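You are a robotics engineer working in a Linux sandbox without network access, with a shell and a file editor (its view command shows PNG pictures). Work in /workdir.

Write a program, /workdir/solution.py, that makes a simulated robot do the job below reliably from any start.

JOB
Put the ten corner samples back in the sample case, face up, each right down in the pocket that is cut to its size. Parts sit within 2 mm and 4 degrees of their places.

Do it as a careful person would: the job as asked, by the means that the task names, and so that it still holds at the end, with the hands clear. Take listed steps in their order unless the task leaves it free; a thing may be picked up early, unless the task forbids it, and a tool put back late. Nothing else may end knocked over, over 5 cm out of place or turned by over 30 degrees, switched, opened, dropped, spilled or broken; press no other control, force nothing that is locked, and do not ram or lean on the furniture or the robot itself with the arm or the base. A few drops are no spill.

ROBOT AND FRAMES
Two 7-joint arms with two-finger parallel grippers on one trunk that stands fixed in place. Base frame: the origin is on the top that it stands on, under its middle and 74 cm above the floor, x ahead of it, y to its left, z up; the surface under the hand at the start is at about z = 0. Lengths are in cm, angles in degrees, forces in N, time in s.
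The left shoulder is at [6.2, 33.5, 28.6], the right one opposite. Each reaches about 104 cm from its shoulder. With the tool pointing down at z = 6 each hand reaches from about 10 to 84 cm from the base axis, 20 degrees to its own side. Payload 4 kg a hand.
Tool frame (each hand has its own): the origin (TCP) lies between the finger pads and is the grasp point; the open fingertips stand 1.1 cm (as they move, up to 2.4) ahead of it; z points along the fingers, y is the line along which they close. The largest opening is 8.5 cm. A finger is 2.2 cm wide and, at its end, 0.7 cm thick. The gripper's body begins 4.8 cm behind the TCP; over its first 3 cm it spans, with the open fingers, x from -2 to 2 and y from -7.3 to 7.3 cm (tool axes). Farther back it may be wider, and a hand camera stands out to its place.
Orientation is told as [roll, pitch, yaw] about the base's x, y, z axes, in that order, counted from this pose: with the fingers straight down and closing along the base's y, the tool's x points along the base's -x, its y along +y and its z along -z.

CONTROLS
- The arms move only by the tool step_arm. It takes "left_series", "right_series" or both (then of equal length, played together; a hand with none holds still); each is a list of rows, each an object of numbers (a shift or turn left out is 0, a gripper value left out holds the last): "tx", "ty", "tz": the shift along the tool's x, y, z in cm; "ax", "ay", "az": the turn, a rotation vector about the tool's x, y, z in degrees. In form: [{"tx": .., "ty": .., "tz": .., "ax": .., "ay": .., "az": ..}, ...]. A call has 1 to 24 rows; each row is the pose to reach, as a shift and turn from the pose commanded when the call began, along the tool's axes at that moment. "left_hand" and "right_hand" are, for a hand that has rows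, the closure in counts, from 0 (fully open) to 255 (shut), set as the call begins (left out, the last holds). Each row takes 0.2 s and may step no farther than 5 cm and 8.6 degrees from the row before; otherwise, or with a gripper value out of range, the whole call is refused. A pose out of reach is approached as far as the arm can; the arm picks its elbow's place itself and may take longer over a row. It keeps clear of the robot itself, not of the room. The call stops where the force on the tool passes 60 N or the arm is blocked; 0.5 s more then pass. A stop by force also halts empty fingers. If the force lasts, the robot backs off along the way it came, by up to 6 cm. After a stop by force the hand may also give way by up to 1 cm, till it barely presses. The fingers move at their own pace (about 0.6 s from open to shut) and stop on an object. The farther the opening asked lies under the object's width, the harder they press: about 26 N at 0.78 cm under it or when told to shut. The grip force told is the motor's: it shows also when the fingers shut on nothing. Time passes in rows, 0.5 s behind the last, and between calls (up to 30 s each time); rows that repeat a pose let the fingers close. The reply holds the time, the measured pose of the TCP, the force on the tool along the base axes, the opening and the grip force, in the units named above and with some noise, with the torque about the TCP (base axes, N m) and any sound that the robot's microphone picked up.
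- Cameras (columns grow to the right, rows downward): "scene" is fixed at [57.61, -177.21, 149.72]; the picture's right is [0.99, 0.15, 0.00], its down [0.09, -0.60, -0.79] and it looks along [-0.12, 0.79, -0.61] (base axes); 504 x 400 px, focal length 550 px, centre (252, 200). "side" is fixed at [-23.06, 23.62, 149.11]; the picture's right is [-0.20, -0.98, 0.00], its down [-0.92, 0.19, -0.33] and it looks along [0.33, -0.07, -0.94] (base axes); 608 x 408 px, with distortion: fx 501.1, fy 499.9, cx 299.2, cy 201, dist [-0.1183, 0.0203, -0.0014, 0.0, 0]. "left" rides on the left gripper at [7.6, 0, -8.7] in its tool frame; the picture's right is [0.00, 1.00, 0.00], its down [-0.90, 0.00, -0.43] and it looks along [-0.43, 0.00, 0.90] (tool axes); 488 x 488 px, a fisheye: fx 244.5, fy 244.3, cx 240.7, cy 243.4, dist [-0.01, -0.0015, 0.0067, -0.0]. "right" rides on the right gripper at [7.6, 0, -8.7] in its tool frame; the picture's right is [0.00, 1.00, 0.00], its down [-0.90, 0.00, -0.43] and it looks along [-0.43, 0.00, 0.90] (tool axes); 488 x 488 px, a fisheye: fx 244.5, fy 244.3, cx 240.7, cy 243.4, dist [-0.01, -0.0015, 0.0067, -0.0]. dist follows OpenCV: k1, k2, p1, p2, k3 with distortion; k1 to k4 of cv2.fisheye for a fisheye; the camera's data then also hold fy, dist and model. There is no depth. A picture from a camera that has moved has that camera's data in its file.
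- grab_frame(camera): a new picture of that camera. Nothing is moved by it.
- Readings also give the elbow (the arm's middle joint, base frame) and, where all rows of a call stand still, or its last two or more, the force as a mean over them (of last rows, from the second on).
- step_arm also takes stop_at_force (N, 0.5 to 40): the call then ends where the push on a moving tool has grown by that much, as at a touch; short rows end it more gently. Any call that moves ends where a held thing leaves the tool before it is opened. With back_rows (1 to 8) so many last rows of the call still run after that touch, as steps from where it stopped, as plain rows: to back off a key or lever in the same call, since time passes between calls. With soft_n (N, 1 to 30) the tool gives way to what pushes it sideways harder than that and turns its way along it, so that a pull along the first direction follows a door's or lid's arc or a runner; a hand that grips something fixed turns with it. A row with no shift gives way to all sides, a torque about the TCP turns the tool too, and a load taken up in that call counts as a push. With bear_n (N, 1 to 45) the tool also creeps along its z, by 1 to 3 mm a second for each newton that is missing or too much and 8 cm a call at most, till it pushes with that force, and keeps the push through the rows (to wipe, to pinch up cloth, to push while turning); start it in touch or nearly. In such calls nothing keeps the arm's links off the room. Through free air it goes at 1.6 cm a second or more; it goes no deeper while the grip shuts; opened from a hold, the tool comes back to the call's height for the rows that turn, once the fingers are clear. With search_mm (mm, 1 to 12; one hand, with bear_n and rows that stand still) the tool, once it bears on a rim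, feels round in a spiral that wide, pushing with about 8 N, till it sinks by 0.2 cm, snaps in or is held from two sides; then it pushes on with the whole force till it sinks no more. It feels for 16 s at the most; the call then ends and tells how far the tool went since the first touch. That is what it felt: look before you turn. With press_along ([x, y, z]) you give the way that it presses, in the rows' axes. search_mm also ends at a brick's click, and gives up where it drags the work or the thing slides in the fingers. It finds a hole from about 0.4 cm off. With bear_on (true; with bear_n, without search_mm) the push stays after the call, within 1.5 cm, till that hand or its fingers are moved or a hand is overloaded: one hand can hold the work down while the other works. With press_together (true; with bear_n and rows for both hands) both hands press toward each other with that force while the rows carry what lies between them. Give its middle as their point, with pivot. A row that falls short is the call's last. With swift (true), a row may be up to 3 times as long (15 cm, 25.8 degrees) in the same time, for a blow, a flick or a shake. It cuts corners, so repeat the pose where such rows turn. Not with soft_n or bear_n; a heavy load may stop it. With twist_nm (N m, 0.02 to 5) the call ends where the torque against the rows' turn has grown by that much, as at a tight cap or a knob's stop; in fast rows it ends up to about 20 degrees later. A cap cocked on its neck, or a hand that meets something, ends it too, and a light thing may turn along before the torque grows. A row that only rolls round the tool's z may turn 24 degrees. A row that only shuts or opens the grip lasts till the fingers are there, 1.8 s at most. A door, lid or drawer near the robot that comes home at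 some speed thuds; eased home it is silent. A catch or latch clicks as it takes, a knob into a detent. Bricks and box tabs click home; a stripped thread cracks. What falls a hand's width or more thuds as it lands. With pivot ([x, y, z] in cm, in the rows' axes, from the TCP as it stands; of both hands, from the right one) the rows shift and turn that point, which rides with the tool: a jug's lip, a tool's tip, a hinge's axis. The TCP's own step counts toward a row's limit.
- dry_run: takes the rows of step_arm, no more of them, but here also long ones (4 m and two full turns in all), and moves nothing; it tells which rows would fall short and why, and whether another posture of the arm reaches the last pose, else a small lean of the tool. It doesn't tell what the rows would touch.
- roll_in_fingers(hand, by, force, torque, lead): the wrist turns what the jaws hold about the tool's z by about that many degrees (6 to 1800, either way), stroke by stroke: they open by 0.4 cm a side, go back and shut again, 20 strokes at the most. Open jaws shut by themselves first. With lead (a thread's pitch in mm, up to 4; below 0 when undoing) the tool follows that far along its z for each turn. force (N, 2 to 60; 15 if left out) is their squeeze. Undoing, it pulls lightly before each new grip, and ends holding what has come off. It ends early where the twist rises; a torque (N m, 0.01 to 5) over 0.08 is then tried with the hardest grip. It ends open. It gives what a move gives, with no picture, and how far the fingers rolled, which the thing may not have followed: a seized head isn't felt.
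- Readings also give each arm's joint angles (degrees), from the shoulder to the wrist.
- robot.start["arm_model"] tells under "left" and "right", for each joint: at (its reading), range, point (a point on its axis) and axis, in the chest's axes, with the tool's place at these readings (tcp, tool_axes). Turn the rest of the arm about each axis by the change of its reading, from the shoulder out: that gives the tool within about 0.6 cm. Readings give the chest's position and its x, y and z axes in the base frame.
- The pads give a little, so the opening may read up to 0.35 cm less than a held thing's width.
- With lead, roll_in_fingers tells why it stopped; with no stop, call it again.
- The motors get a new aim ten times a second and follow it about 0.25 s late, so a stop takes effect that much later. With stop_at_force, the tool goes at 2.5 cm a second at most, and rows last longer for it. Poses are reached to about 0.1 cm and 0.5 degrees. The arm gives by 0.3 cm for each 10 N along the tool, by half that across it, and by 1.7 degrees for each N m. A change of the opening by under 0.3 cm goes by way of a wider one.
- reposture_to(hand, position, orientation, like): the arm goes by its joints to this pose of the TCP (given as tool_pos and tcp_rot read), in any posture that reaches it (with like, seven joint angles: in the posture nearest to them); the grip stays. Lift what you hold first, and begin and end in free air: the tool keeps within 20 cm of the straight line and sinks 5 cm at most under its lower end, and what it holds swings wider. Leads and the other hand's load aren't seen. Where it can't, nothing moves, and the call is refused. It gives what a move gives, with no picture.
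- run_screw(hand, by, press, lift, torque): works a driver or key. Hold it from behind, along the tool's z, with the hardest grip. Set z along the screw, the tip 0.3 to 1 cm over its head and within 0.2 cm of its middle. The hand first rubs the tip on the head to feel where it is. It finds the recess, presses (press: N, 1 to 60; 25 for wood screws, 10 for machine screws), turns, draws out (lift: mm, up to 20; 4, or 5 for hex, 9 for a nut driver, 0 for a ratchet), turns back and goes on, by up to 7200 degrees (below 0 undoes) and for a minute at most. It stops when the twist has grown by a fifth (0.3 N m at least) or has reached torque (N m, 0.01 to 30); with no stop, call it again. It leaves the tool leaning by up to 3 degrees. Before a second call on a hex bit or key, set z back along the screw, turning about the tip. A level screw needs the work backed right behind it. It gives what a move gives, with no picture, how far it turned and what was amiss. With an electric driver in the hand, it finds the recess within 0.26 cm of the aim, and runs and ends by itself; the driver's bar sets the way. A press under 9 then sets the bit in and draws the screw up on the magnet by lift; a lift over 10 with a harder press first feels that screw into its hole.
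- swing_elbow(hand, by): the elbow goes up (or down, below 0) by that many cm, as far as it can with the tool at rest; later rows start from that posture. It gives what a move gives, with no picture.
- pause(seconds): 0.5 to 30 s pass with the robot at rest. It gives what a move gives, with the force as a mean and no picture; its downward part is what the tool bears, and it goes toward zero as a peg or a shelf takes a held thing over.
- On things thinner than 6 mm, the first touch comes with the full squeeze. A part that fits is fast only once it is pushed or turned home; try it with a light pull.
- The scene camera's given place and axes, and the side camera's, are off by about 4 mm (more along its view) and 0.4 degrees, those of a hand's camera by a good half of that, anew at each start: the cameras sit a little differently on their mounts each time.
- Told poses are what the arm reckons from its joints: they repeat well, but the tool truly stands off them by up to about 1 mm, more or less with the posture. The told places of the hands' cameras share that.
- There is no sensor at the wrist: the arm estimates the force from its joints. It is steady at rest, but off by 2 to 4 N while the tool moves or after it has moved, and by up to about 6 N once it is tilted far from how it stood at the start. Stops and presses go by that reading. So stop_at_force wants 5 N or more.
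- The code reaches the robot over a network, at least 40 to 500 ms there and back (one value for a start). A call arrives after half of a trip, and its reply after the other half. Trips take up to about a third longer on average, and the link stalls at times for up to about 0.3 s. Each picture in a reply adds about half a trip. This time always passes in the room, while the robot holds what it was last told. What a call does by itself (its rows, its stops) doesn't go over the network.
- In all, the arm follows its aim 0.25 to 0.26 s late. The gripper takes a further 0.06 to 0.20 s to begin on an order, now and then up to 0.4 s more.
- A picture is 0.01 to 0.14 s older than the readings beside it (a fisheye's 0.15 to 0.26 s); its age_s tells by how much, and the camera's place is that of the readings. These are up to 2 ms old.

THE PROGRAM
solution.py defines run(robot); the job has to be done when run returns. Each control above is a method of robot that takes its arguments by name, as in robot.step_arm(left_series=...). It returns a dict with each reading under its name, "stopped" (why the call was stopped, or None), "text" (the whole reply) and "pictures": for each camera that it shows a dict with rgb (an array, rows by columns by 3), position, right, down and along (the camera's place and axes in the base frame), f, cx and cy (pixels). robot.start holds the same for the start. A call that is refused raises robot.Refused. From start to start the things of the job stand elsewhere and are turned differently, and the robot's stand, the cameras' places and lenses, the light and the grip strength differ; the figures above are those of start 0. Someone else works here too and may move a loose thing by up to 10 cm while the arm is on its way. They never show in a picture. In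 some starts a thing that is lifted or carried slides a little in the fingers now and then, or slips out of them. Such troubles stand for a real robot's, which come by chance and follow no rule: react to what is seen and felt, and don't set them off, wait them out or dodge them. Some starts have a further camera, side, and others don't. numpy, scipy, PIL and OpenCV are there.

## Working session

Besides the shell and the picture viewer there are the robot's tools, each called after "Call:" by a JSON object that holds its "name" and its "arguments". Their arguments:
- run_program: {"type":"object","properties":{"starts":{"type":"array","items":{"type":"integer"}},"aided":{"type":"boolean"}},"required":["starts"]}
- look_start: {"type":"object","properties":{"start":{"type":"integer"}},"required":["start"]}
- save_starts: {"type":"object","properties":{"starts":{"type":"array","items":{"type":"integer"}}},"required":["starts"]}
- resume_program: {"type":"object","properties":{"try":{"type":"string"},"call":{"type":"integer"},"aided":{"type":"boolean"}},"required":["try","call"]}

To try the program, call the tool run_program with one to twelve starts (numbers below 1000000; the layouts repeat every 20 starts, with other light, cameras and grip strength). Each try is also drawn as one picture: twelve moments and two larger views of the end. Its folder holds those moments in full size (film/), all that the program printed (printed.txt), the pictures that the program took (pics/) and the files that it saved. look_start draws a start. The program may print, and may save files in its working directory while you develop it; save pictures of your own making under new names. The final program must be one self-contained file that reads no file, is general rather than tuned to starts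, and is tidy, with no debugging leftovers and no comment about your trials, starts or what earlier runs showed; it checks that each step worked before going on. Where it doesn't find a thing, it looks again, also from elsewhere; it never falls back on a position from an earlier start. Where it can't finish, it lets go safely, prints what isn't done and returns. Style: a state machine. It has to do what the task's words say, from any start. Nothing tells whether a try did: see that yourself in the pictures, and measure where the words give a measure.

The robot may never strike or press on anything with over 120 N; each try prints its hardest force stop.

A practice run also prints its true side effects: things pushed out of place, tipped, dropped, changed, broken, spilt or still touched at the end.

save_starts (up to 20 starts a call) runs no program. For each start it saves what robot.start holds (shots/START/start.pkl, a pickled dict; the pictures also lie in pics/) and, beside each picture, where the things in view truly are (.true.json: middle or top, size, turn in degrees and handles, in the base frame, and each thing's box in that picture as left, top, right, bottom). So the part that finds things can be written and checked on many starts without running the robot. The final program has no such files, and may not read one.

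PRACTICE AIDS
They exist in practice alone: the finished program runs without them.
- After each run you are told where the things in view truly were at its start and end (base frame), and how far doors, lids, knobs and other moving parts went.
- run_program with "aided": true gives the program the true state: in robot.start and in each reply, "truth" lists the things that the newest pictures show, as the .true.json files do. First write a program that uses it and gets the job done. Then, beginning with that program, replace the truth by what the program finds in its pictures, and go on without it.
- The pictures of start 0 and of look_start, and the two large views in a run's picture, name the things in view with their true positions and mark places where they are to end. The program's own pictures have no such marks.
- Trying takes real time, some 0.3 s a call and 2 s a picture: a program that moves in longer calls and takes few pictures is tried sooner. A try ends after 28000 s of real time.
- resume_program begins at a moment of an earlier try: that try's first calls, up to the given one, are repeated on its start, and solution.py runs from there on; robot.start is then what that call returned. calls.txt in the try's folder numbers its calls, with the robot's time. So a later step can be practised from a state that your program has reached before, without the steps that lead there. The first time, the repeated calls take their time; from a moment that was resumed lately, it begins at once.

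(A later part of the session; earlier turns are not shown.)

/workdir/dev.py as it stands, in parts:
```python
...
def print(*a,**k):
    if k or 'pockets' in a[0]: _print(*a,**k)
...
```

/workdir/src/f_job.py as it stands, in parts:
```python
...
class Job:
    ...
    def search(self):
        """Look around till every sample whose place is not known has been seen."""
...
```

```bash
cd /workdir; cat > sm.py <<'EOF'
import sys,re,glob
for d in sorted(glob.glob('/workdir/runs/'+sys.argv[1]+'*')):
    print('==',d.split('/')[-1]);cur=''
    for l in open(d+'/log.txt'):
        p=l.split()
        if len(p)<2: continue
        if p[1]=='MEASURE':
            if cur: print(cur)
            cur='%4d %s %s'%(float(p[0]),p[2][:6].ljust(6),p[3][0]);first=1
        elif p[1]=='meas' and first: cur+=' m'+re.search(r'\] (\S+)',l)[1];first=0
        elif p[1]=='grip': cur+=' g%s/%s'%(p[5],p[7])+('' if 'None' in l else ' RELAY')
        elif 'stop_at_force=6' in l and 'in seat' in l: cur+=' z'+re.search(r'in seat \[(.*?)\]',l)[1].split()[2]
        elif 'since the first' in l: cur+=' S'+l[l.index('['):].strip().replace(' ','')
        elif p[1]=='truth': cur+=' T'+re.search(r'\[.*?\] \d+',l)[0].replace(', ',',')
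        elif p[1]=='touch': cur+=' '+p[3]
        elif p[1]=='!!!': cur+=' !'+' '.join(p[3:])[:70]
        elif p[1] in('REVIEW','cpu'): cur+=' '+' '.join(p[:3])
    print(cur)
EOF
python sm.py 009
```

```text
== 009_start1
  98 red    l m0.90 g0/0 z-0.06 T[1.9,3.9] 0 -0.02 -0.02 -0.02
 158 gilt   r m0.99 g90/0 !the gilt sample has slipped
 181 gilt   r m0.90 g0/0 z0.15 T[1.9,4.0] 0 0.04 0.03 0.05
 232 white  r m0.91 g0/0 z0.45 S[0.0,0.01,-0.16] T[1.9,3.7] 0 -0.05 -0.05 -0.05
 290 walnut l m0.94 g0/0 z0.04 T[1.9,3.9] 0 -0.03 -0.01 -0.00
 348 blue   r m0.89 g90/0 z0.01 T[1.9,3.6] 0 -0.00 0.01 -0.00
 406 black  l m0.70 g0/0 !the black sample has moved
 423 black  l m0.76 !the black sample has moved
 437 black  l m0.77 g0/0 !the black sample has slipped
 471 black  l m0.77 g0/0 z0.43 S[-0.11,0.12,0.01] T[1.9,4.0] 0 -0.01 0.00 0.01
 532 green  l m0.98 g0/0 z0.53 S[0.0,-0.01,-0.46] T[1.9,4.0] 0 -0.01 -0.01 -0.02
 610 oak    r m0.89 g90/0 z0.34 T[1.9,3.6] 0 -0.02 -0.04 -0.00
 674 cherry r m1.00 g90/24 z-0.03 T[1.9,4.0] 0 -0.03 -0.03 -0.04
 733 silver r m0.79 g0/6 z0.19 T[1.9,3.7] 0 -0.12 -0.11 -0.11 786.6 REVIEW silver 791.4 cpu 75.136262226
== 009_start15
 114 red    l m0.79 g0/0 z-0.02 T[1.9,3.9] 0 -0.03 -0.03 -0.02
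 181 gilt   r m0.99 g0/0 z0.04 T[1.9,4.0] 0 -0.01 0.02 0.02
 238 white  r m0.92 g90/0 z-0.05 T[1.9,3.7] 0 -0.07 -0.09 -0.09
 307 walnut l m0.80 g0/0 z0.13 T[1.9,3.9] 0 -0.05 -0.08 -0.06
 369 blue   r m0.88 g90/0 z-0.02 T[1.9,3.6] 0 -0.00 -0.00 -0.00
 436 black  r m0.80 g0/0 z0.14 T[1.9,4.0] 0 -0.00 -0.02 -0.00
 490 green  l m0.81 g180/0 z0.07 T[1.9,4.0] 0 -0.05 -0.05 -0.07
 547 oak    r m0.77 g0/0 !the oak sample has slipped
 575 oak    r m0.84 g0/0 z0.06 T[1.9,3.6] 0 -0.01 -0.01 -0.01
 628 cherry r m0.84 g180/12 RELAY
 663 cherry r m0.87 g90/0 z-0.07 T[1.9,4.0] 0 0.58 -0.00 0.01 !the cherry sample is not right down in its pocket
 725 cherry r m0.83 g90/0 z-0.09 T[1.9,4.0] 0 0.67 -0.04 -0.05 !the cherry sample is not right down in its pocket
 776 cherry r m0.81 g90/0 !the fingers met something beside the cherry sample
 794 cherry r m0.85 g90/0 z-0.07 T[1.9,4.0] 0 0.54 -0.00 -0.00 !the cherry sample is not right down in its pocket
 845 cherry r m0.81 g90/0 !the fingers met something beside the cherry sample
 863 cherry r m0.83 g90/0 z0.4 S[0.04,-0.03,-0.51] T[1.9,4.0] 0 0.60 0.01 0.00 !the cherry sample is not right down in its pocket
 914 cherry r m0.83 g0/6 z0.32 T[1.9,4.0] 0 0.90 -0.06 -0.04 !the cherry sample is not right down in its pocket
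 964 cherry r m0.86 g90/0 z-0.07 T[1.9,4.0] 0 0.66 0.01 0.01 !the cherry sample is not right down in its pocket
1014 silver r m0.92 g90/0 z0.52 S[-0.06,0.14,-0.38] T[1.9,3.7] 0 -0.07 -0.06 -0.06 1080.7 REVIEW silver 1088.8 cpu 93.731197726
== 009_start2
  98 red    l m0.75 g0/0 z0.11 T[1.9,3.9] 0 -0.05 -0.04 -0.03
 159 gilt   r m0.99 g0/0 z-0.02 T[1.9,4.0] 0 0.01 0.03 0.02
 220 white  r m0.90 g90/0 z0.02 T[1.9,3.7] 0 -0.08 -0.08 -0.08
 288 walnut l m0.92 g0/0 z0.32 T[1.9,3.9] 0 -0.05 -0.03 -0.04
 350 blue   r m0.98 g90/0 z0.01 T[1.9,3.6] 0 -0.02 -0.02 -0.03
 419 black  l m0.75 g0/0 z0.06 T[1.9,4.0] 0 -0.03 -0.03 -0.04
 481 green  l m0.94 g0/0 z0.58 S[0.05,0.03,-0.51] T[1.9,4.0] 0 -0.04 -0.06 -0.06
 565 oak    r m0.87 g90/0 !the oak sample has slipped
 601 oak    r m0.87 g90/0 z-0.01 T[1.9,3.6] 0 -0.06 -0.06 -0.05
 666 cherry r m0.98 g0/0 !the cherry sample has slipped
 703 cherry r m0.92 g0/6 z0.36 S[-0.05,-0.13,-0.42] T[1.9,4.0] 0 -0.02 -0.05 -0.04
 770 silver l m0.81 g0/12 z-0.09 T[1.9,3.7] 0 -0.09 -0.12 -0.11 828.8 REVIEW silver 834.1 cpu 64.713366681
== 009_start7
 157 red    l m0.87 g0/0 !the red sample has moved
 175 red    l m0.66 !the red sample has moved
 191 red    l m0.88 g0/0 z0.07 T[1.9,3.9] 0 0.07 0.06 0.07
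 253 gilt   r m0.99 g0/0 z0.06 T[1.9,4.0] 0 0.02 0.03 0.06
 314 white  r m0.99 g0/0 z-0. T[1.9,3.7] 0 -0.02 0.00 0.00
 368 walnut r m0.92 g0/0 z0.97 S[-0.18,-0.04,-0.71] T[1.9,4.4] 3 0.08 0.14 0.49 !the walnut sample is not right down in its pocket
 427 walnut r m0.83 g90/0 z0.01 T[1.9,3.9] 0 0.05 0.07 0.06
 484 blue   r m0.80 g0/0 z0.17 T[1.9,3.6] 0 0.03 0.05 0.04
 546 black  l m0.69 g0/0 z0.42 S[-0.1,0.13,-0.04] T[1.9,4.0] 0 -0.03 -0.03 -0.04
 620 green  l m0.84 g0/0 z0.12 T[1.9,4.0] 0 0.01 0.04 0.01
 695 oak    r m0.80 g90/0 !the oak sample has slipped
 731 oak    r m0.98 g90/0 z-0.03 T[1.9,3.6] 0 0.04 0.06 0.04
 794 cherry r m0.97 g0/0 z-0.1 T[1.9,4.0] 0 -0.02 0.01 -0.00
 847 silver r m0.78 !the silver sample has moved
 867 silver l m0.88 g-90/30 RELAY
 901 silver l m0.89 g0/0 z0.35 S[-0.12,0.03,-0.02] !the silver sample does not go into its pocket
 970 silver l m0.75 g0/0 z0.41 S[0.27,0.41,-0.29] T[1.9,3.7] 0 -0.06 -0.05 -0.05 1042.9 REVIEW silver 1050.5 cpu 99.590596539
```

```bash
cd /workdir && ls && wc -l src/* && cat mk.sh && cat src/a_base.py src/b_view.py
```

```text
__pycache__
cam.py
col.py
collect.py
dev.py
devlib.py
ed.py
ends.py
exp1.py
fitcase.py
mk.sh
off.py
pics
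runs
shots
sm.py
solution.py
src
start0
t1.py
t10.py
t2.py
t3.py
t4.py
t5.py
t6.py
t7.py
t8.py
t9.py
v
   76 src/a_base.py
  370 src/b_view.py
  163 src/c_part.py
  195 src/d_arm.py
   95 src/e_plan.py
  411 src/f_job.py
 1310 total
#!/bin/sh
cd /workdir; if [ "$1" = final ]; then cat src/*.py > solution.py; else cat src/*.py dev.py $@ > solution.py; fi; python -m py_compile solution.py && wc -l solution.py
"""Put the ten corner samples face up into their pockets in the sample case.

The hand cameras do all the seeing. Each is first calibrated on the case. Then, sample by
sample: find it, fit its pose from two sides, grip one leg, measure how it sits in the
fingers and where its pocket is, lower it in under force control, let go and look again.

Lengths are in cm, angles in degrees, and poses are 4 x 4 matrices in the base frame.
"""
import itertools
from collections import Counter, namedtuple
from enum import Enum, auto

import cv2
import numpy as np
from numpy.linalg import inv, norm
from scipy.ndimage import gaussian_filter1d
from scipy.optimize import least_squares
from scipy.spatial.transform import Rotation

# ---------------------------------------------------------------------------- poses


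def make_pose(position=(0, 0, 0), turn=(0, 0, 0)):
    """The pose with this position and this rotation vector."""
    pose = np.eye(4)
    pose[:3, :3] = Rotation.from_rotvec(turn, degrees=True).as_matrix()
    pose[:3, 3] = position
    return pose


def level_pose(position, yaw):
    return make_pose(position, (0, 0, yaw))


def turn_of(pose):
    return Rotation.from_matrix(pose[:3, :3]).as_rotvec(degrees=True)


def yaw_of(pose):
    return np.degrees(np.arctan2(pose[1, 0] - pose[0, 1], pose[0, 0] + pose[1, 1]))


def tilt_of(pose):
    return np.degrees(np.arccos(np.clip(pose[2, 2], -1, 1)))


def apply(pose, points):
    return np.asarray(points, float) @ pose[:3, :3].T + pose[:3, 3]


def raised(pose, height):
    return make_pose((0, 0, height)) @ pose


def flat(pose):
    """The pose laid level on the table."""
    return level_pose((*pose[:2, 3], 0), yaw_of(pose))


def wrap(angle):
    return (angle + 180) % 360 - 180


def unit(vectors):
    return vectors / (norm(vectors, axis=-1, keepdims=True) + 1e-12)


def lattice(xs, ys, zs):
    return np.array(list(itertools.product(xs, ys, zs)), float)


def at_height(points, z):
    points = np.asarray(points, float)
    return np.concatenate([points, np.full(points.shape[:-1] + (1,), z)], axis=-1)


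# ---------------------------------------------------------------------------- the things

BOARD_TOP = 0.9
BOARD_HALF = (16.5, 44.0)
CASE_HALF = (14.2, 17.2)
LINING_HALF = (13.4, 16.4)
POCKET_FLOOR = 1.9
POCKET_RIM = 2.4
CASE_TOP = 2.6
POCKET_PLAY = 0.06  # on each side
POCKET_WALL = 1.5   # from one sample to the next
LEAFLET_HALF = 21.0
LEAFLET_HEIGHT = 29.7
LEAFLET = make_pose((17.3, 0, 0), (0, 26.8, 0))  # the middle of its foot, behind the board, and its lean

# Mouldings, as (part of the width from the outer side, height).
CUSHION = ((0, 1.4), (.12, 1.66), (.3, 1.9), (.5, 2.0), (.7, 1.9), (.88, 1.66), (1, 1.4))
REEDED = ((0, 1.55), (.07, 1.72), (.17, 1.8), (.33, 1.6), (.5, 1.8), (.67, 1.6), (.83, 1.8),
          (.93, 1.72), (1, 1.55))
FLAT = ((0, 1.6), (.06, 1.7), (.94, 1.7), (1, 1.6))
BEVEL = ((0, 2.0), (.07, 2.1), (.2, 2.08), (.55, 1.72), (1, 1.4))
OGEE = ((0, 1.82), (.1, 2.03), (.22, 2.08), (.5, 1.75), (.78, 1.55), (.9, 1.62), (1, 1.45))


def corner_outline(length, width, margin=0.0):
    low, high, inner = -margin, length + margin, width + margin
    return np.array([(low, low), (high, low), (high, inner), (inner, inner), (inner, high), (low, high)])


def box_outline(half):
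    return np.array([(-1, -1), (1, -1), (1, 1), (-1, 1)]) * half


class Sample(namedtuple("Sample", "name length width moulding")):
    """A corner sample. Its frame is under its outer corner, with the legs along x and y."""

    @property
    def height(self):
        return max(z for _, z in self.moulding)

    @property
    def ridge(self):
        """How far from its outer side a leg is highest."""
        return self.width * max(self.moulding, key=lambda point: point[1])[0]

    @property
    def middle(self):
        return np.array([self.length / 3, self.length / 3, self.height / 2])

    def outline(self, margin=0.0):
        return corner_outline(self.length, self.width, margin)

    def section(self):
        """A leg's cross section, from the outer foot over the face to the inner foot."""
        return np.array([(0, 0), *self.moulding, (1, 0)]) * (self.width, 1)

    def legs(self):
        """The corner points of each leg."""
        leg = np.array([(x, y, z) for y, z in self.section() for x in (y, self.length)])
        return leg, leg[:, [1, 0, 2]]


SHORT_ROW = (Sample("red", 7.2, 2.8, CUSHION), Sample("white", 7.2, 2.45, REEDED),
             Sample("blue", 7.2, 2.1, FLAT), Sample("green", 7.2, 1.75, BEVEL),
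             Sample("cherry", 7.2, 1.4, OGEE))
LONG_ROW = (Sample("gilt", 8.8, 3.0, OGEE), Sample("walnut", 8.8, 2.65, CUSHION),
            Sample("black", 8.8, 2.3, BEVEL), Sample("oak", 8.8, 1.95, FLAT),
            Sample("silver", 8.8, 1.6, REEDED))
SAMPLES = [sample for pair in zip(SHORT_ROW, LONG_ROW) for sample in pair]  # the leaflet's order


def row_seats(row, x):
    seats, y = {}, 15.22
    for sample in row:
        seats[sample] = level_pose((x, y, POCKET_FLOOR), -135)
        y -= (sample.width + POCKET_WALL) * np.sqrt(2)
    return seats


# Each sample's place in the case's frame, which is on the table under the case's middle.
SEATS = {**row_seats(SHORT_ROW, -6.79), **row_seats(LONG_ROW, 5.61)}

# ---------------------------------------------------------------------------- pictures

# What things look like beside the work board: the mean and the spread of their tones.
TONES = {
    "board": ((0.00, 0.00, 0.00), (0.25, 0.025, 0.035)),
    "table": ((-0.10, -0.07, 0.09), (0.22, 0.03, 0.035)),
    "lining": ((-0.85, 0.38, 0.14), (0.25, 0.05, 0.05)),
    "pocket": ((-0.10, 0.02, -0.08), (0.30, 0.03, 0.04)),
    "raw wood": ((-0.10, 0.10, -0.19), (0.35, 0.05, 0.06)),
    "red": ((-0.50, 0.74, 0.06), (0.25, 0.16, 0.05)),
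    "white": ((0.20, -0.04, 0.09), (0.15, 0.025, 0.03)),
    "blue": ((-0.60, -0.33, 0.51), (0.30, 0.10, 0.13)),
    "green": ((-0.50, -0.45, -0.21), (0.30, 0.10, 0.10)),
    "cherry": ((-0.55, 0.52, -0.36), (0.30, 0.10, 0.10)),
    "gilt": ((-0.30, 0.19, -0.72), (0.35, 0.07, 0.14)),
    "walnut": ((-0.65, 0.23, -0.08), (0.25, 0.07, 0.07)),
    "black": ((-0.95, -0.03, 0.10), (0.28, 0.04, 0.05)),
    "oak": ((-0.35, 0.23, -0.36), (0.25, 0.04, 0.05)),
}
SCAN_STEP = 0.5  # pixels

# Edges that a picture shows: points of a model, where they were seen, and the way across.
Edges = namedtuple("Edges", "view points pixels normals")


def tone_of(rgb):
    """Brightness, red against green and blue against green, all logarithmic."""
    red, green, blue = np.moveaxis(np.log(rgb + 8.0), -1, 0)
    return np.stack([(red + green + blue) / 3, red - green, blue - green], axis=-1)


def blur(image, sigma):
    return cv2.GaussianBlur(np.asarray(image, np.float32), (0, 0), sigma)


def read(image, pixels):
    """The image's values at an array of pixels; 0 outside it."""
    if not pixels.size:
        return np.zeros(pixels.shape[:-1] + image.shape[2:])
    rows = pixels.reshape(-1, pixels.shape[-2], 2).astype(np.float32)
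    values = cv2.remap(image, rows, None, cv2.INTER_LINEAR)
    return values.reshape(pixels.shape[:-1] + image.shape[2:])


def fill(image, polygon, value):
    cv2.fillPoly(image, [np.round(polygon * 16).astype(np.int32)], float(value), shift=4)


def likeness(tone, name):
    """The chance that each of these tones belongs to the named thing."""
    def density(thing):
        mean, spread = np.array(TONES[thing], np.float32)
        return (1 + np.square((tone - mean) / spread).sum(-1) / 6) ** -4.5 / spread.prod()

    return density(name) / (sum(density(thing) for thing in TONES) + 1.0)


class View:
    """A picture from a hand's fisheye camera."""

    def __init__(self, picture, arm, board=None):
        self.picture = picture
        self.arm = arm
        axes = Rotation.from_matrix(np.c_[picture["right"], picture["down"], picture["along"]])
        self.told = make_pose(picture["position"], axes.as_rotvec(degrees=True))
        self.rgb = np.asarray(picture["rgb"], np.float32)
        self.clear = self.past_the_gripper(arm.pose, arm.opening)
        self.tone = tone_of(blur(self.rgb, 0.8))
        self.paints = {}
        self.cast = self.board_tone(board)
        self.tone -= self.cast

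    @property
    def camera(self):
        return self.told @ self.arm.mount

    def project(self, points, camera=None):
        picture = self.picture
        local = apply(inv(self.camera if camera is None else camera), points)
        radius = norm(local[..., :2], axis=-1) + 1e-9
        angle = np.arctan2(radius, local[..., 2])
        bent = angle * np.polyval([*picture["dist"][::-1], 1], angle ** 2)
        return (local[..., :2] * (bent / radius)[..., None] * (picture["f"], picture["fy"])
                + (picture["cx"], picture["cy"]))

    def cover(self, pose, solids):
        """An image that is 1 where these convex solids, put at this pose, appear."""
        image = np.zeros(self.rgb.shape[:2], np.float32)
        for solid in solids:
            pixels = self.project(apply(pose, solid)).astype(np.float32)
            fill(image, cv2.convexHull(pixels)[:, 0], 1)
        return image

    def past_the_gripper(self, tool, opening):
        """An image that is 1 where neither the gripper nor the lens's rim is in the way."""
        half, tip = opening / 2, fingertip(opening)
        solids = [lattice((-2, 2.3), np.linspace(-7, 7, 9), (-6.7, -9))]
        for side in (1, -1):
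            pad = lattice((-1.1, 1.2), half + np.array([-0.05, 1.0]), (tip + 0.1, tip - 4))
            finger = lattice((-1.1, 1.2), half + np.array([0.7, 1.6]), (tip - 2, tip - 4))
            links = np.r_[lattice((-1.5, 1.5), half + np.array([0.1, 3]), [tip - 3.8]),
                          lattice((-2, 2.2), (0.2, 6.8 + half / 4), [-7.5]), [(1.2, 6.4 + half / 4, -4.2)]]
            solids += [solid * (1, side, 1) for solid in (pad, finger, links)]
        rows, columns = np.indices(self.rgb.shape[:2])
        inside = np.hypot(rows - self.picture["cy"], columns - self.picture["cx"]) < self.picture["f"]
        return inside * (1 - self.cover(tool, solids))

    def board_tone(self, board):
        """The work board's tone in this picture, judged by the board and the table around it."""
        if board is None:
            return np.r_[np.percentile(self.tone[self.clear > 0, 0], 70), 0.07, -0.17]
        steps = np.arange(-20, 20.0)
        places = lattice(steps, steps, [0]) + self.camera[:3, 3] * (1, 1, 0)
        pixels = self.project(places)
        local = apply(inv(board), places)[:, :2]
        on_board = (abs(local) < BOARD_HALF).all(1)
        tones = read(self.tone, pixels) - np.outer(~on_board, TONES["table"][0])
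        plain = (read(self.clear, pixels) > 0.99) & (abs(local) > np.add(CASE_HALF, 2)).any(1)
        if plain.sum() < 30:
            return self.board_tone(None)
        return np.r_[np.percentile(tones[plain, 0], 60), np.median(tones[plain, 1:], axis=0)]

    def scan(self, points, along, outward, reach):
        """Lines of pixels across edges, running outward: their middles, ways and pixels."""
        middles = self.project(points)
        tangents = unit(self.project(points + 0.01 * along) - middles)
        normals = tangents[:, ::-1] * (1, -1)
        normals *= np.sign(((self.project(points + 0.01 * outward) - middles) * normals).sum(1))[:, None]
        offsets = np.arange(-reach, reach + 0.01, SCAN_STEP)
        lines = (middles[:, None, None] + offsets[:, None, None] * normals[:, None, None]
                 + np.arange(-2, 3)[:, None] * tangents[:, None, None])
        return middles, normals, lines


class Plan:
    """A picture redrawn as from straight above, for what lies at one height near a place."""

    def __init__(self, view, centre, half, cell, height):
        self.cell = cell
        steps = np.arange(-half, half + cell / 2, cell)
        self.places = np.stack(np.meshgrid(steps, steps), axis=-1) + centre[:2]
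        pixels = view.project(at_height(self.places, height))
        self.seen = read(view.clear, pixels) > 0.99
        self.tone = read(view.tone, pixels)
        self.pixels = pixels

    def stencil(self, outline, radius):
        """A small image, reaching this far from its middle, that is 1 inside the outline."""
        middle = int(radius / self.cell)
        image = np.zeros((3 * (2 * middle + 1),) * 2, np.float32)
        fill(image, 3 * (outline[:, :2] / self.cell + middle) + 1, 1)
        return cv2.resize(image, None, fx=1 / 3, fy=1 / 3, interpolation=cv2.INTER_AREA)

    @staticmethod
    def match(image, stencil):
        return cv2.filter2D(np.asarray(image, np.float32), -1, stencil, borderType=cv2.BORDER_CONSTANT)


def peaks(curves, reach):
    """Each curve's highest value within reach of its middle, and its offset in pixels."""
    middle, span = curves.shape[1] // 2, int(reach / SCAN_STEP)
    best = middle - span + curves[:, middle - span:middle + span + 1].argmax(1)
    before, top, after = (curves[np.arange(len(curves)), best + k] for k in (-1, 0, 1))
    is_peak = (top > before) & (top > after)
    between = 0.5 * (before - after) / np.minimum(before - 2 * top + after, -1e-9)
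    return top * is_peak, (best - middle + between * is_peak) * SCAN_STEP


def misfit(edges, pose, mount=None):
    """How many pixels each edge is off if its model is at this pose."""
    return np.concatenate([
        ((view.project(apply(pose, points), None if mount is None else view.told @ mount) - pixels)
         * normals).sum(1) for view, points, pixels, normals in edges])


def soften(errors, scale):
    """Errors in units of scale, with the large ones weighing little."""
    return np.sign(errors) * np.sqrt(np.log1p(np.square(errors / scale)))


class Belief:
    """An expected pose, and how far the true one may be off along and about a frame's axes."""

    def __init__(self, pose, spread, frame):
        self.pose, self.spread, self.frame = pose, np.array(spread, float), frame

    def at(self, change):
        step = change * self.spread
        return self.frame @ make_pose(step[:3], step[3:]) @ inv(self.frame) @ self.pose

    def fit(self, edges, change, scale):
        """The change, in units of the spread, that best explains these edges."""
        def errors(trial):
            return np.r_[soften(misfit(edges, self.at(trial)), scale), trial]

        return least_squares(errors, change, max_nfev=15).x


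# ---------------------------------------------------------------------------- seeing the case


def spot_case(view):
    """The case's rough pose in this picture, and how well it matches (up to 1)."""
    plan = Plan(view, view.camera[:3, 3], 60, 0.4, POCKET_RIM)
    lining = (2 * likeness(plan.tone, "lining") - 1) * plan.seen

    def best_at(yaw):
        turn = level_pose((0, 0, 0), yaw)

        def stencil(outline, pose=np.eye(4)):
            return plan.stencil(apply(turn @ pose, at_height(outline, 0)), 25)

        pockets = sum(stencil(sample.outline(), seat) for sample, seat in SEATS.items())
        cloth = stencil(box_outline(LINING_HALF)) - pockets
        rest = stencil(box_outline(np.add(CASE_HALF, 1.5))) - cloth
        scores = plan.match(lining, (cloth / cloth.sum() - rest / rest.sum()) / 2)
        return scores.max(), yaw, plan.places.reshape(-1, 2)[scores.argmax()]

    _, yaw, _ = max(best_at(yaw) for yaw in range(-180, 180, 6))
    score, yaw, place = max(best_at(yaw + more) for more in range(-3, 4))
    return level_pose((*place, 0), yaw), score


def outline_points(outline, spacing):
    """Points along an anticlockwise outline, off its corners, with the ways along and out."""
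    points, ways = [], []
    for start, end in zip(outline, np.roll(outline, -1, axis=0)):
        length, way = norm(end - start), unit(end - start)
        for distance in np.linspace(0.4, length - 0.4, max(3, int(length / spacing))):
            points.append(start + distance * way)
            ways.append(way)
    along = at_height(ways, 0)
    return at_height(points, 0), along, np.cross(along, (0, 0, 1))


def pocket_edges(view, case, empty, reach, hidden=0):
    """The borders between the lining and the pale floors of the empty pockets."""
    outlines = [apply(SEATS[sample], at_height(sample.outline(POCKET_PLAY), 0))[:, :2] for sample in empty]
    points, along, outward = map(np.concatenate, zip(*(outline_points(o, 0.6) for o in outlines)))
    wall_shows = ((points - (inv(case) @ view.camera)[:3, 3]) * outward).sum(1) > 0
    points[:, 2] = np.where(wall_shows, POCKET_FLOOR, POCKET_RIM)
    turn = case[:3, :3].T
    middles, normals, lines = view.scan(apply(case, points), along @ turn, outward @ turn, reach + 3)
    rgb = read(view.rgb, lines).mean(2) * np.exp([-view.cast[1], 0, -view.cast[2]])
    pale = rgb @ (-0.35, 1, -0.45)  # about 0 on the lining, lit or shaded
    drop, offsets = peaks(-gaussian_filter1d(pale, 1.5, axis=1, order=1), reach)
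    found = (drop > 0.008 * rgb.mean((1, 2))) & (read(view.clear * (1 - hidden), lines).min((1, 2)) > 0.99)
    pixels = middles + offsets[:, None] * normals
    return Edges(view, points[found], pixels[found], normals[found])


def fit_case(view, rough, empty, hidden=0):
    """The case's exact pose in this picture, and the number of edge points that agree."""
    belief = Belief(rough, (0.5, 0.5, 0.05, 0.08, 0.08, 1.5), raised(rough, POCKET_RIM))
    change = np.zeros(6)
    for reach, scale in ((7, 2.0), (3.5, 1.0), (2, 0.4)):
        edges = [pocket_edges(view, belief.at(change), empty, reach, hidden)]
        change = belief.fit(edges, change, scale)
    return belief.at(change), int((abs(misfit(edges, belief.at(change))) < 1).sum())


def fit_mount(views, cases):
    """How the camera truly sits, from its pictures of the empty case, and the case's pose."""
    edges = [pocket_edges(view, case, SAMPLES, 2) for view, case in zip(views, cases)]

    def unpack(x):
        return level_pose((x[6], x[7], 0), x[8]), make_pose(x[:3], x[3:6])

    def errors(x):
        return np.r_[0.2 * soften(misfit(edges, *unpack(x)), 1.0), x[:6] / 0.25]

    guess = np.r_[np.zeros(6), cases[0][:2, 3], yaw_of(cases[0])]
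    return unpack(least_squares(errors, guess).x)


def spot_leaflet(views, board):
    """The leaflet's pose, slid along the board till its four columns of red drawings match."""
    ys = np.arange(-32, 32, 0.25)
    points = apply(board @ LEAFLET, lattice([0], ys, (5, 6, 7, 8, 18, 19, 20, 21))).reshape(len(ys), -1, 3)
    red = sum(read(view.tone[..., 1] * view.clear, view.project(points)).sum(1) for view in views)
    seen = sum(read(view.clear, view.project(points)).sum(1) for view in views)

    def match(shift):
        return sum(abs(ys - shift - middle) < 3.5 for middle in (-15.3, -5.1, 5.1, 15.3)) @ (red / (seen + 1))

    return board @ LEAFLET @ make_pose((0, max(np.arange(-9, 9, 0.25), key=match), 0))
```

```bash
cd /workdir && cat src/c_part.py src/d_arm.py
```

```text
# ---------------------------------------------------------------------------- seeing the samples

Sighting = namedtuple("Sighting", "score pose")


def leaflet_solids():
    """The leaflet's face in strips, which stay convex in a fisheye's picture."""
    cuts = np.linspace(-LEAFLET_HALF, LEAFLET_HALF, 8)
    return [lattice([0], ends, np.linspace(0, LEAFLET_HEIGHT, 4)) for ends in zip(cuts, cuts[1:])]


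def paint(view, sample):
    """An image of how much each pixel looks like the sample's finish, from 0 to 1."""
    if sample not in view.paints:
        if sample.name == "silver":
            chance = grey_stripes(view)
        elif sample.name == "white":
            chance = np.maximum(0.8 * grey_stripes(view), likeness(view.tone, "white"))
        elif sample.name == "black":
            chance = likeness(without_gleams(view), "black")
        else:
            chance = likeness(view.tone, sample.name)
        view.paints[sample] = (chance * view.clear).astype(np.float32)
    return view.paints[sample]


def disc(radius):
    return cv2.getStructuringElement(cv2.MORPH_ELLIPSE, (2 * int(radius) + 1,) * 2)


def without_gleams(view):
    """The picture's tones with narrow highlights taken out."""
    tone = view.tone.copy()
    tone[..., 0] = cv2.morphologyEx(tone[..., 0], cv2.MORPH_OPEN, disc(view.picture["f"] / view.camera[2, 3]))
    return tone


def grey_stripes(view):
    """The reeded samples are as grey as the table, and are told from it by their stripes."""
    brightness = tone_of(view.rgb)[..., 0]
    ripple = abs(blur(brightness, 0.9) - blur(brightness, 1.8))
    grain = np.median(ripple[view.clear > 0])
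    striped = np.clip(2 * blur(np.clip((ripple - 2 * grain) / (2 * grain + 0.008), 0, 1), 1.5) - 0.2, 0, 1)
    striped = cv2.erode(cv2.dilate(striped, disc(1)), disc(3))
    grey = 1 / (1 + np.square((view.tone[..., 1:] - (-0.04, 0.11)) / 0.11).sum(-1) ** 2)
    return striped * grey * np.clip(4 * (blur(view.tone[..., 0], 1.5) + 1.0), 0, 1)


def spot_sample(view, sample, leaflet, centre, half, apart):
    """The likeliest level poses of the sample near a place in this picture, the best first."""
    height = centre[2]
    plan = Plan(view, centre, half + 8, 0.25, height)
    shown = view.clear * (1 - view.cover(leaflet, leaflet_solids()))
    seen, chance = read(shown, plan.pixels), read(blur(paint(view, sample) * shown, 0.8), plan.pixels)
    poses = [level_pose((0, 0, height), yaw) @ make_pose(-sample.middle) for yaw in range(0, 360, 8)]
    scores = []
    for pose in poses:
        inside, near, far = (plan.stencil(apply(pose, at_height(sample.outline(margin), 0)), 9)
                             for margin in (0, 0.5, 1.3))
        ring = (far - near) / (far - near).sum()
        around = plan.match(chance + 0.3 * (1 - seen), ring)
        scores.append(plan.match(chance, inside / inside.sum()) - 1.3 * around)
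    scores = np.array(scores)
    scores[:, norm(plan.places - centre[:2], axis=-1) > half] = -1
    sightings = []
    for _ in range(4):
        turn, row, column = np.unravel_index(scores.argmax(), scores.shape)
        place = plan.places[row, column]
        sightings.append(Sighting(scores[turn, row, column], make_pose((*place, 0)) @ poses[turn]))
        scores[:, norm(plan.places - place, axis=-1) < apart] = -1
    return sightings


def outline_in(view, sample, pose):
    """Points on the outline of the sample's finish as the camera sees it, with the ways along and out."""
    section, face = sample.section(), np.array(sample.moulding) * (sample.width, 1)
    if sample.name == "silver":  # its sides mirror what is beside them
        section = face
    rows = []
    for axes in ([0, 1, 2], [1, 0, 2]):
        eye = (inv(pose) @ view.camera)[axes, 3]
        bearing = np.arctan2(section[:, 0] - eye[1], eye[2] - section[:, 1])
        leg = []
        for index, out in ((bearing.argmin(), -1), (bearing.argmax(), 1)):
            y, z = section[index]
            leg += [((x, y, z), (1, 0, 0), (0, out, 0)) for x in np.arange(y + 0.35, sample.length - 0.25, 0.4)]
        for y in np.linspace(0.25, sample.width - 0.25, 8):
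            before, z, after = np.interp(y + np.array([-0.25, 0, 0.25]), *face.T)
            leg.append(((sample.length, y, (before + 2 * z + after) / 4), (0, 0.5, after - before), (1, 0, 0)))
        rows.append(np.array(leg)[..., axes])
    points, along, outward = np.concatenate(rows).transpose(1, 0, 2)
    turn = pose[:3, :3].T
    return points, along @ turn, outward @ turn


def outline_scan(view, sample, pose, reach):
    """Across the expected outline: how much each offset looks like the sample's edge."""
    points, along, outward = outline_in(view, sample, pose)
    middles, normals, lines = view.scan(apply(pose, points), along, outward, reach + 4)
    probes = middles[:, None] + np.array([-3, 0, 3, 5])[:, None] * normals[:, None]
    shows = ((read(view.clear, probes).min(1) > 0.99)
             & (read(view.cover(pose, sample.legs()), probes)[:, -1] < 0.5))
    chance = read(paint(view, sample), lines[shows]).mean(2)
    rgb = read(view.rgb, lines[shows]).mean(2)
    change = gaussian_filter1d(rgb, 1.5, axis=1, order=1) / (gaussian_filter1d(rgb, 8, axis=1) + 15)
    shade = change.mean(-1, keepdims=True)
    sharpness = norm(shade + 2.5 * (change - shade), axis=-1)
    ending = -gaussian_filter1d(chance, 5, axis=1, order=1) * 12.5
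    merit = np.tanh(sharpness / 0.06) * (0.25 + np.clip(ending, 0, 1)) + 0.5 * ending
    return Edges(view, points[shows], middles[shows], normals[shows]), merit, sharpness


def search_pose(views, sample, belief, change, reach, rng):
    """Try many poses around the present one, and close in on the one whose outline fits best."""
    edges, merits, _ = zip(*(outline_scan(view, sample, belief.at(change), reach) for view in views))
    merit = np.concatenate(merits)
    if len(merit) < 10:
        return change
    slopes = np.array([misfit(edges, belief.at(change + 0.01 * axis)) for axis in np.eye(6)]) * 100
    spread = inv(np.eye(6) + slopes @ slopes.T / len(merit) * (2.5 / reach) ** 2)
    step = np.zeros(6)
    for smoothing in (0.6, 0.45, 0.3, 0.2, 0.15, 0.1, 0.1):
        table = gaussian_filter1d(merit, smoothing * reach, axis=1)
        trials = rng.multivariate_normal(step, spread, 1500)
        columns = np.rint(trials @ slopes / SCAN_STEP + merit.shape[1] // 2).astype(int)
        scores = table[np.arange(len(table)), columns.clip(0, merit.shape[1] - 1)].mean(1)
        best = trials[np.argsort(scores - 0.003 * np.square(change + trials).sum(1))[-75:]]
        step, spread = best.mean(0), 1.5 * np.cov(best.T)
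    return change + step


def fit_sample(views, sample, belief):
    """The sample's exact pose in these pictures, scored by the share of its outline that is seen."""
    rng = np.random.default_rng(0)
    change = np.zeros(6)
    for reach in (16, 7):
        change = search_pose(views, sample, belief, change, reach, rng)
    for reach, scale in ((3, 1.5), (2, 0.8)):
        edges, total = [], 0
        for view in views:
            expected, merit, sharpness = outline_scan(view, sample, belief.at(change), reach + 4)
            strength, offsets = peaks(sharpness, reach)
            found = (strength > 0.015) & (peaks(merit, reach + 2)[0] > 0.2)
            pixels = expected.pixels + offsets[:, None] * expected.normals
            edges.append(Edges(view, expected.points[found], pixels[found], expected.normals[found]))
            total += max(len(found), 40)
        change = belief.fit(edges, change, scale)
    pose = belief.at(change)
    return Sighting((abs(misfit(edges, pose)) < 1.2).sum() / total, pose)


def lying_near(sample, pose):
    return Belief(pose, (0.5, 0.5, 0.6, 7, 7, 5), pose @ make_pose(sample.middle))


def measure_sample(views, sample, leaflet, near):
    """The best fit of the sample in these pictures, within a hand's span of a place."""
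    rough = [sighting for view in views for sighting in spot_sample(view, sample, leaflet, near, 14, 1.0)]
    least = max(sighting.score for sighting in rough) - 0.25
    return max((fit_sample(views, sample, lying_near(sample, pose)) for score, pose in rough if score > least),
               key=lambda sighting: sighting.score)


# ---------------------------------------------------------------------------- arms

FINGERS_DOWN = np.diag([-1.0, 1.0, -1.0, 1.0])
FULL_OPENING = 8.5
CAMERA = (7.6, 0, -8.7)     # in the tool's frame
WRIST = (0, 0, -31.0)
WRIST_REACH = (25.2, 71.5)  # from the shoulder, within the elbow's range
MAX_ROWS = 24
ROW_SHIFT = 4.0
ROW_TURN = 7.5


class Setback(Exception):
    """A step did not work."""


def tool_pose(position, yaw):
    return level_pose(position, yaw) @ FINGERS_DOWN


def tool_yaw(pose):
    return yaw_of(pose @ FINGERS_DOWN)


def fingertip(opening):
    """How far the fingertips stand ahead of the TCP."""
    return np.interp(opening, (1.5, 3, 5, 7, FULL_OPENING), (2.4, 2.33, 2.05, 1.6, 1.1))


def gap(a, b):
    """Distance and angle between two poses."""
    between = inv(a) @ b
    return norm(between[:3, 3]), norm(turn_of(between))


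def straight(start, goal, shift=ROW_SHIFT):
    """The poses, a row apart, on the shortest way from start to goal."""
    distance, angle = gap(start, goal)
    count = int(max(1, np.ceil(distance / shift), np.ceil(angle / ROW_TURN)))
    between = inv(start) @ goal
    return [start @ make_pose(between[:3, 3] * part, turn_of(between) * part)
            for part in np.arange(1, count + 1) / count]


class Arm:
    """One arm with its gripper and its camera."""

    def __init__(self, robot, side):
        self.robot = robot
        self.side = side
        self.sign = 1 if side == "left" else -1
        self.reply = robot.start
        joints = np.array(robot.start["arm_model"][side]["point"])
        self.shoulder = robot.start["chest position"] + np.r_[joints[0, :2], joints[1, 2]]
        self.mount = np.eye(4)  # how the camera truly sits, seen from its told place

    def reading(self, name):
        return self.reply[f"{self.side}_{name}"]

    @property
    def pose(self):
        turn = Rotation.from_euler("xyz", self.reading("tcp_rot"), degrees=True)
        return make_pose(self.reading("tool_pos"), turn.as_rotvec(degrees=True)) @ FINGERS_DOWN

    @property
    def opening(self):
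        return self.reading("gripper_width")

    def look(self, board):
        picture = self.robot.grab_frame(camera=self.side)["pictures"][self.side]
        return View(picture, self, board)

    def bearing(self, position):
        dx, dy = (position - self.shoulder)[:2]
        return np.degrees(np.arctan2(dy, dx))

    def twist(self, pose):
        """About how far the last joint is turned: 0 with the camera away from the shoulder."""
        return wrap(tool_yaw(pose) - self.bearing(apply(pose, WRIST)) + 180)

    def twist_now(self):
        joints = self.reading("joint angles")
        rough = -self.sign * (joints[6] + joints[4] * np.cos(np.radians(joints[5])))
        return rough + wrap(self.twist(self.pose) - rough)

    def upright(self, position, twist):
        """The pose with the fingers straight down at this position and twist."""
        return tool_pose(position, twist + self.bearing(position) - 180)

    def brought_to(self, pose, position):
        """The pose moved to this position and turned with the shoulder, which keeps its twist."""
        turn = self.bearing(position) - self.bearing(pose[:3, 3])
        return self.within_reach(level_pose(position, turn) @ make_pose(-pose[:3, 3]) @ pose)

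    def strain(self, pose):
        """0 for a pose that is easy to reach, more near the joints' limits, and endless past them."""
        reach, twist = norm(apply(pose, WRIST) - self.shoulder), abs(self.twist(pose))
        if twist > 152 or not WRIST_REACH[0] <= reach <= WRIST_REACH[1]:
            return np.inf
        return 0.2 * max(0, reach - 65) + 0.03 * max(0, twist - 125)

    def within_reach(self, pose):
        """The pose, shifted level toward or away from the shoulder as far as it must be."""
        wrist = apply(pose, WRIST) - self.shoulder
        near, far = np.sqrt(np.maximum(np.square(WRIST_REACH) - wrist[2] ** 2, 15.0 ** 2))
        radius = norm(wrist[:2])
        shift = unit(wrist[:2]) * (np.clip(radius, near, far) - radius)
        return make_pose((*shift, 0)) @ pose

    def route(self, stops):
        """The poses from here through these stops."""
        twists = [self.twist_now()] + [self.twist(stop) for stop in stops]
        return [pose for leg in zip([self.pose] + stops, stops, twists) for pose in self.swing(*leg)]

    def swing(self, start, goal, twist):
        """The poses from start, at this twist, to goal, turning the way that the wrist can."""
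        ends = start, goal
        bearings = [self.bearing(apply(end, WRIST)) for end in ends]
        yaw = self.twist(goal) - twist + bearings[1] - bearings[0]
        leans = [turn_of(end @ inv(tool_pose((0, 0, 0), tool_yaw(end)))) for end in ends]
        shift, lean = goal[:3, 3] - start[:3, 3], leans[1] - leans[0]
        count = int(np.ceil(max(norm(shift) / ROW_SHIFT, (abs(yaw) + norm(lean)) / ROW_TURN, 1)))
        way = [make_pose(start[:3, 3] + shift * part, leans[0] + lean * part)
               @ tool_pose((0, 0, 0), tool_yaw(start) + yaw * part)
               for part in np.arange(1, count) / count]
        return [self.within_reach(pose) for pose in way] + [goal]

    def series(self, poses):
        """The rows for these poses. Their rotation vectors run on past half a turn."""
        rows, turn = [], np.zeros(3)
        for pose in poses:
            step = inv(self.pose) @ pose
            alike = turn_of(step) - np.outer((0, 360), unit(turn_of(step)))
            turn = alike[norm(alike - turn, axis=1).argmin()]
            rows.append(dict(zip(("tx", "ty", "tz", "ax", "ay", "az"), np.r_[step[:3, 3], turn].tolist())))
        return {f"{self.side}_series": rows}

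    def can_visit(self, stops):
        """Whether the robot finds that the arm can go through these stops."""
        way = self.route(stops)
        stride = len(way) // (MAX_ROWS - len(stops)) + 1
        rows = [pose for count, pose in enumerate(way, 1)
                if count % stride == 0 or any(pose is stop for stop in stops)]
        return "fall short" not in self.robot.dry_run(**self.series(rows))["text"]

    def step(self, poses, **options):
        """One call of step_arm. Tells whether it ran to its end."""
        self.reply = self.robot.step_arm(**self.series(poses), **options)
        return not self.reply["stopped"]

    def follow(self, way, shift=ROW_SHIFT, **options):
        """Go through these poses and come to rest. Tells whether nothing stopped the arm."""
        rows = []
        for start, goal in zip([self.pose] + way, way + way[-1:]):
            rows += straight(start, goal, shift)
        while rows:
            lead = straight(self.pose, rows[0])
            if len(lead) > 4:
                return False
            rows = lead + rows[1:]
            if not self.step(rows[:MAX_ROWS], **options):
                return False
            rows = rows[MAX_ROWS:]
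        return True

    def is_at(self, goal):
        distance, angle = gap(self.pose, goal)
        return distance < 1 and angle < 3

    def line_up(self, position):
        """Correct the TCP's position by its readings. The coarser turns are left alone."""
        for _ in range(5):
            miss = position - self.pose[:3, 3]
            if norm(miss * (1, 1, 0.2)) < 0.04:
                break
            self.step([make_pose(0.8 * miss) @ self.pose] * 2)

    def rise(self, height):
        self.follow([raised(self.pose, height)], 1.0)

    def touch_down(self, depth, shift=0.15):
        """Go straight down, this far at the most, till the tool touches something."""
        self.follow([raised(self.pose, -depth)], shift, stop_at_force=6)

    def take_posture(self, joints):
        """Bring the joints near these angles, with the tool ending where it is."""
        if abs(np.subtract(joints, self.reading("joint angles"))).max() > 15:
            self.reply = self.robot.reposture_to(hand=self.side, position=self.reading("tool_pos"),
                                                 orientation=self.reading("tcp_rot"), like=joints)

    def set_fingers(self, opening):
        counts = np.interp(opening, (0, 1.8, 5.24, FULL_OPENING), (255, 200, 100, 0))
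        self.step([self.pose], **{f"{self.side}_hand": int(round(counts))})
```

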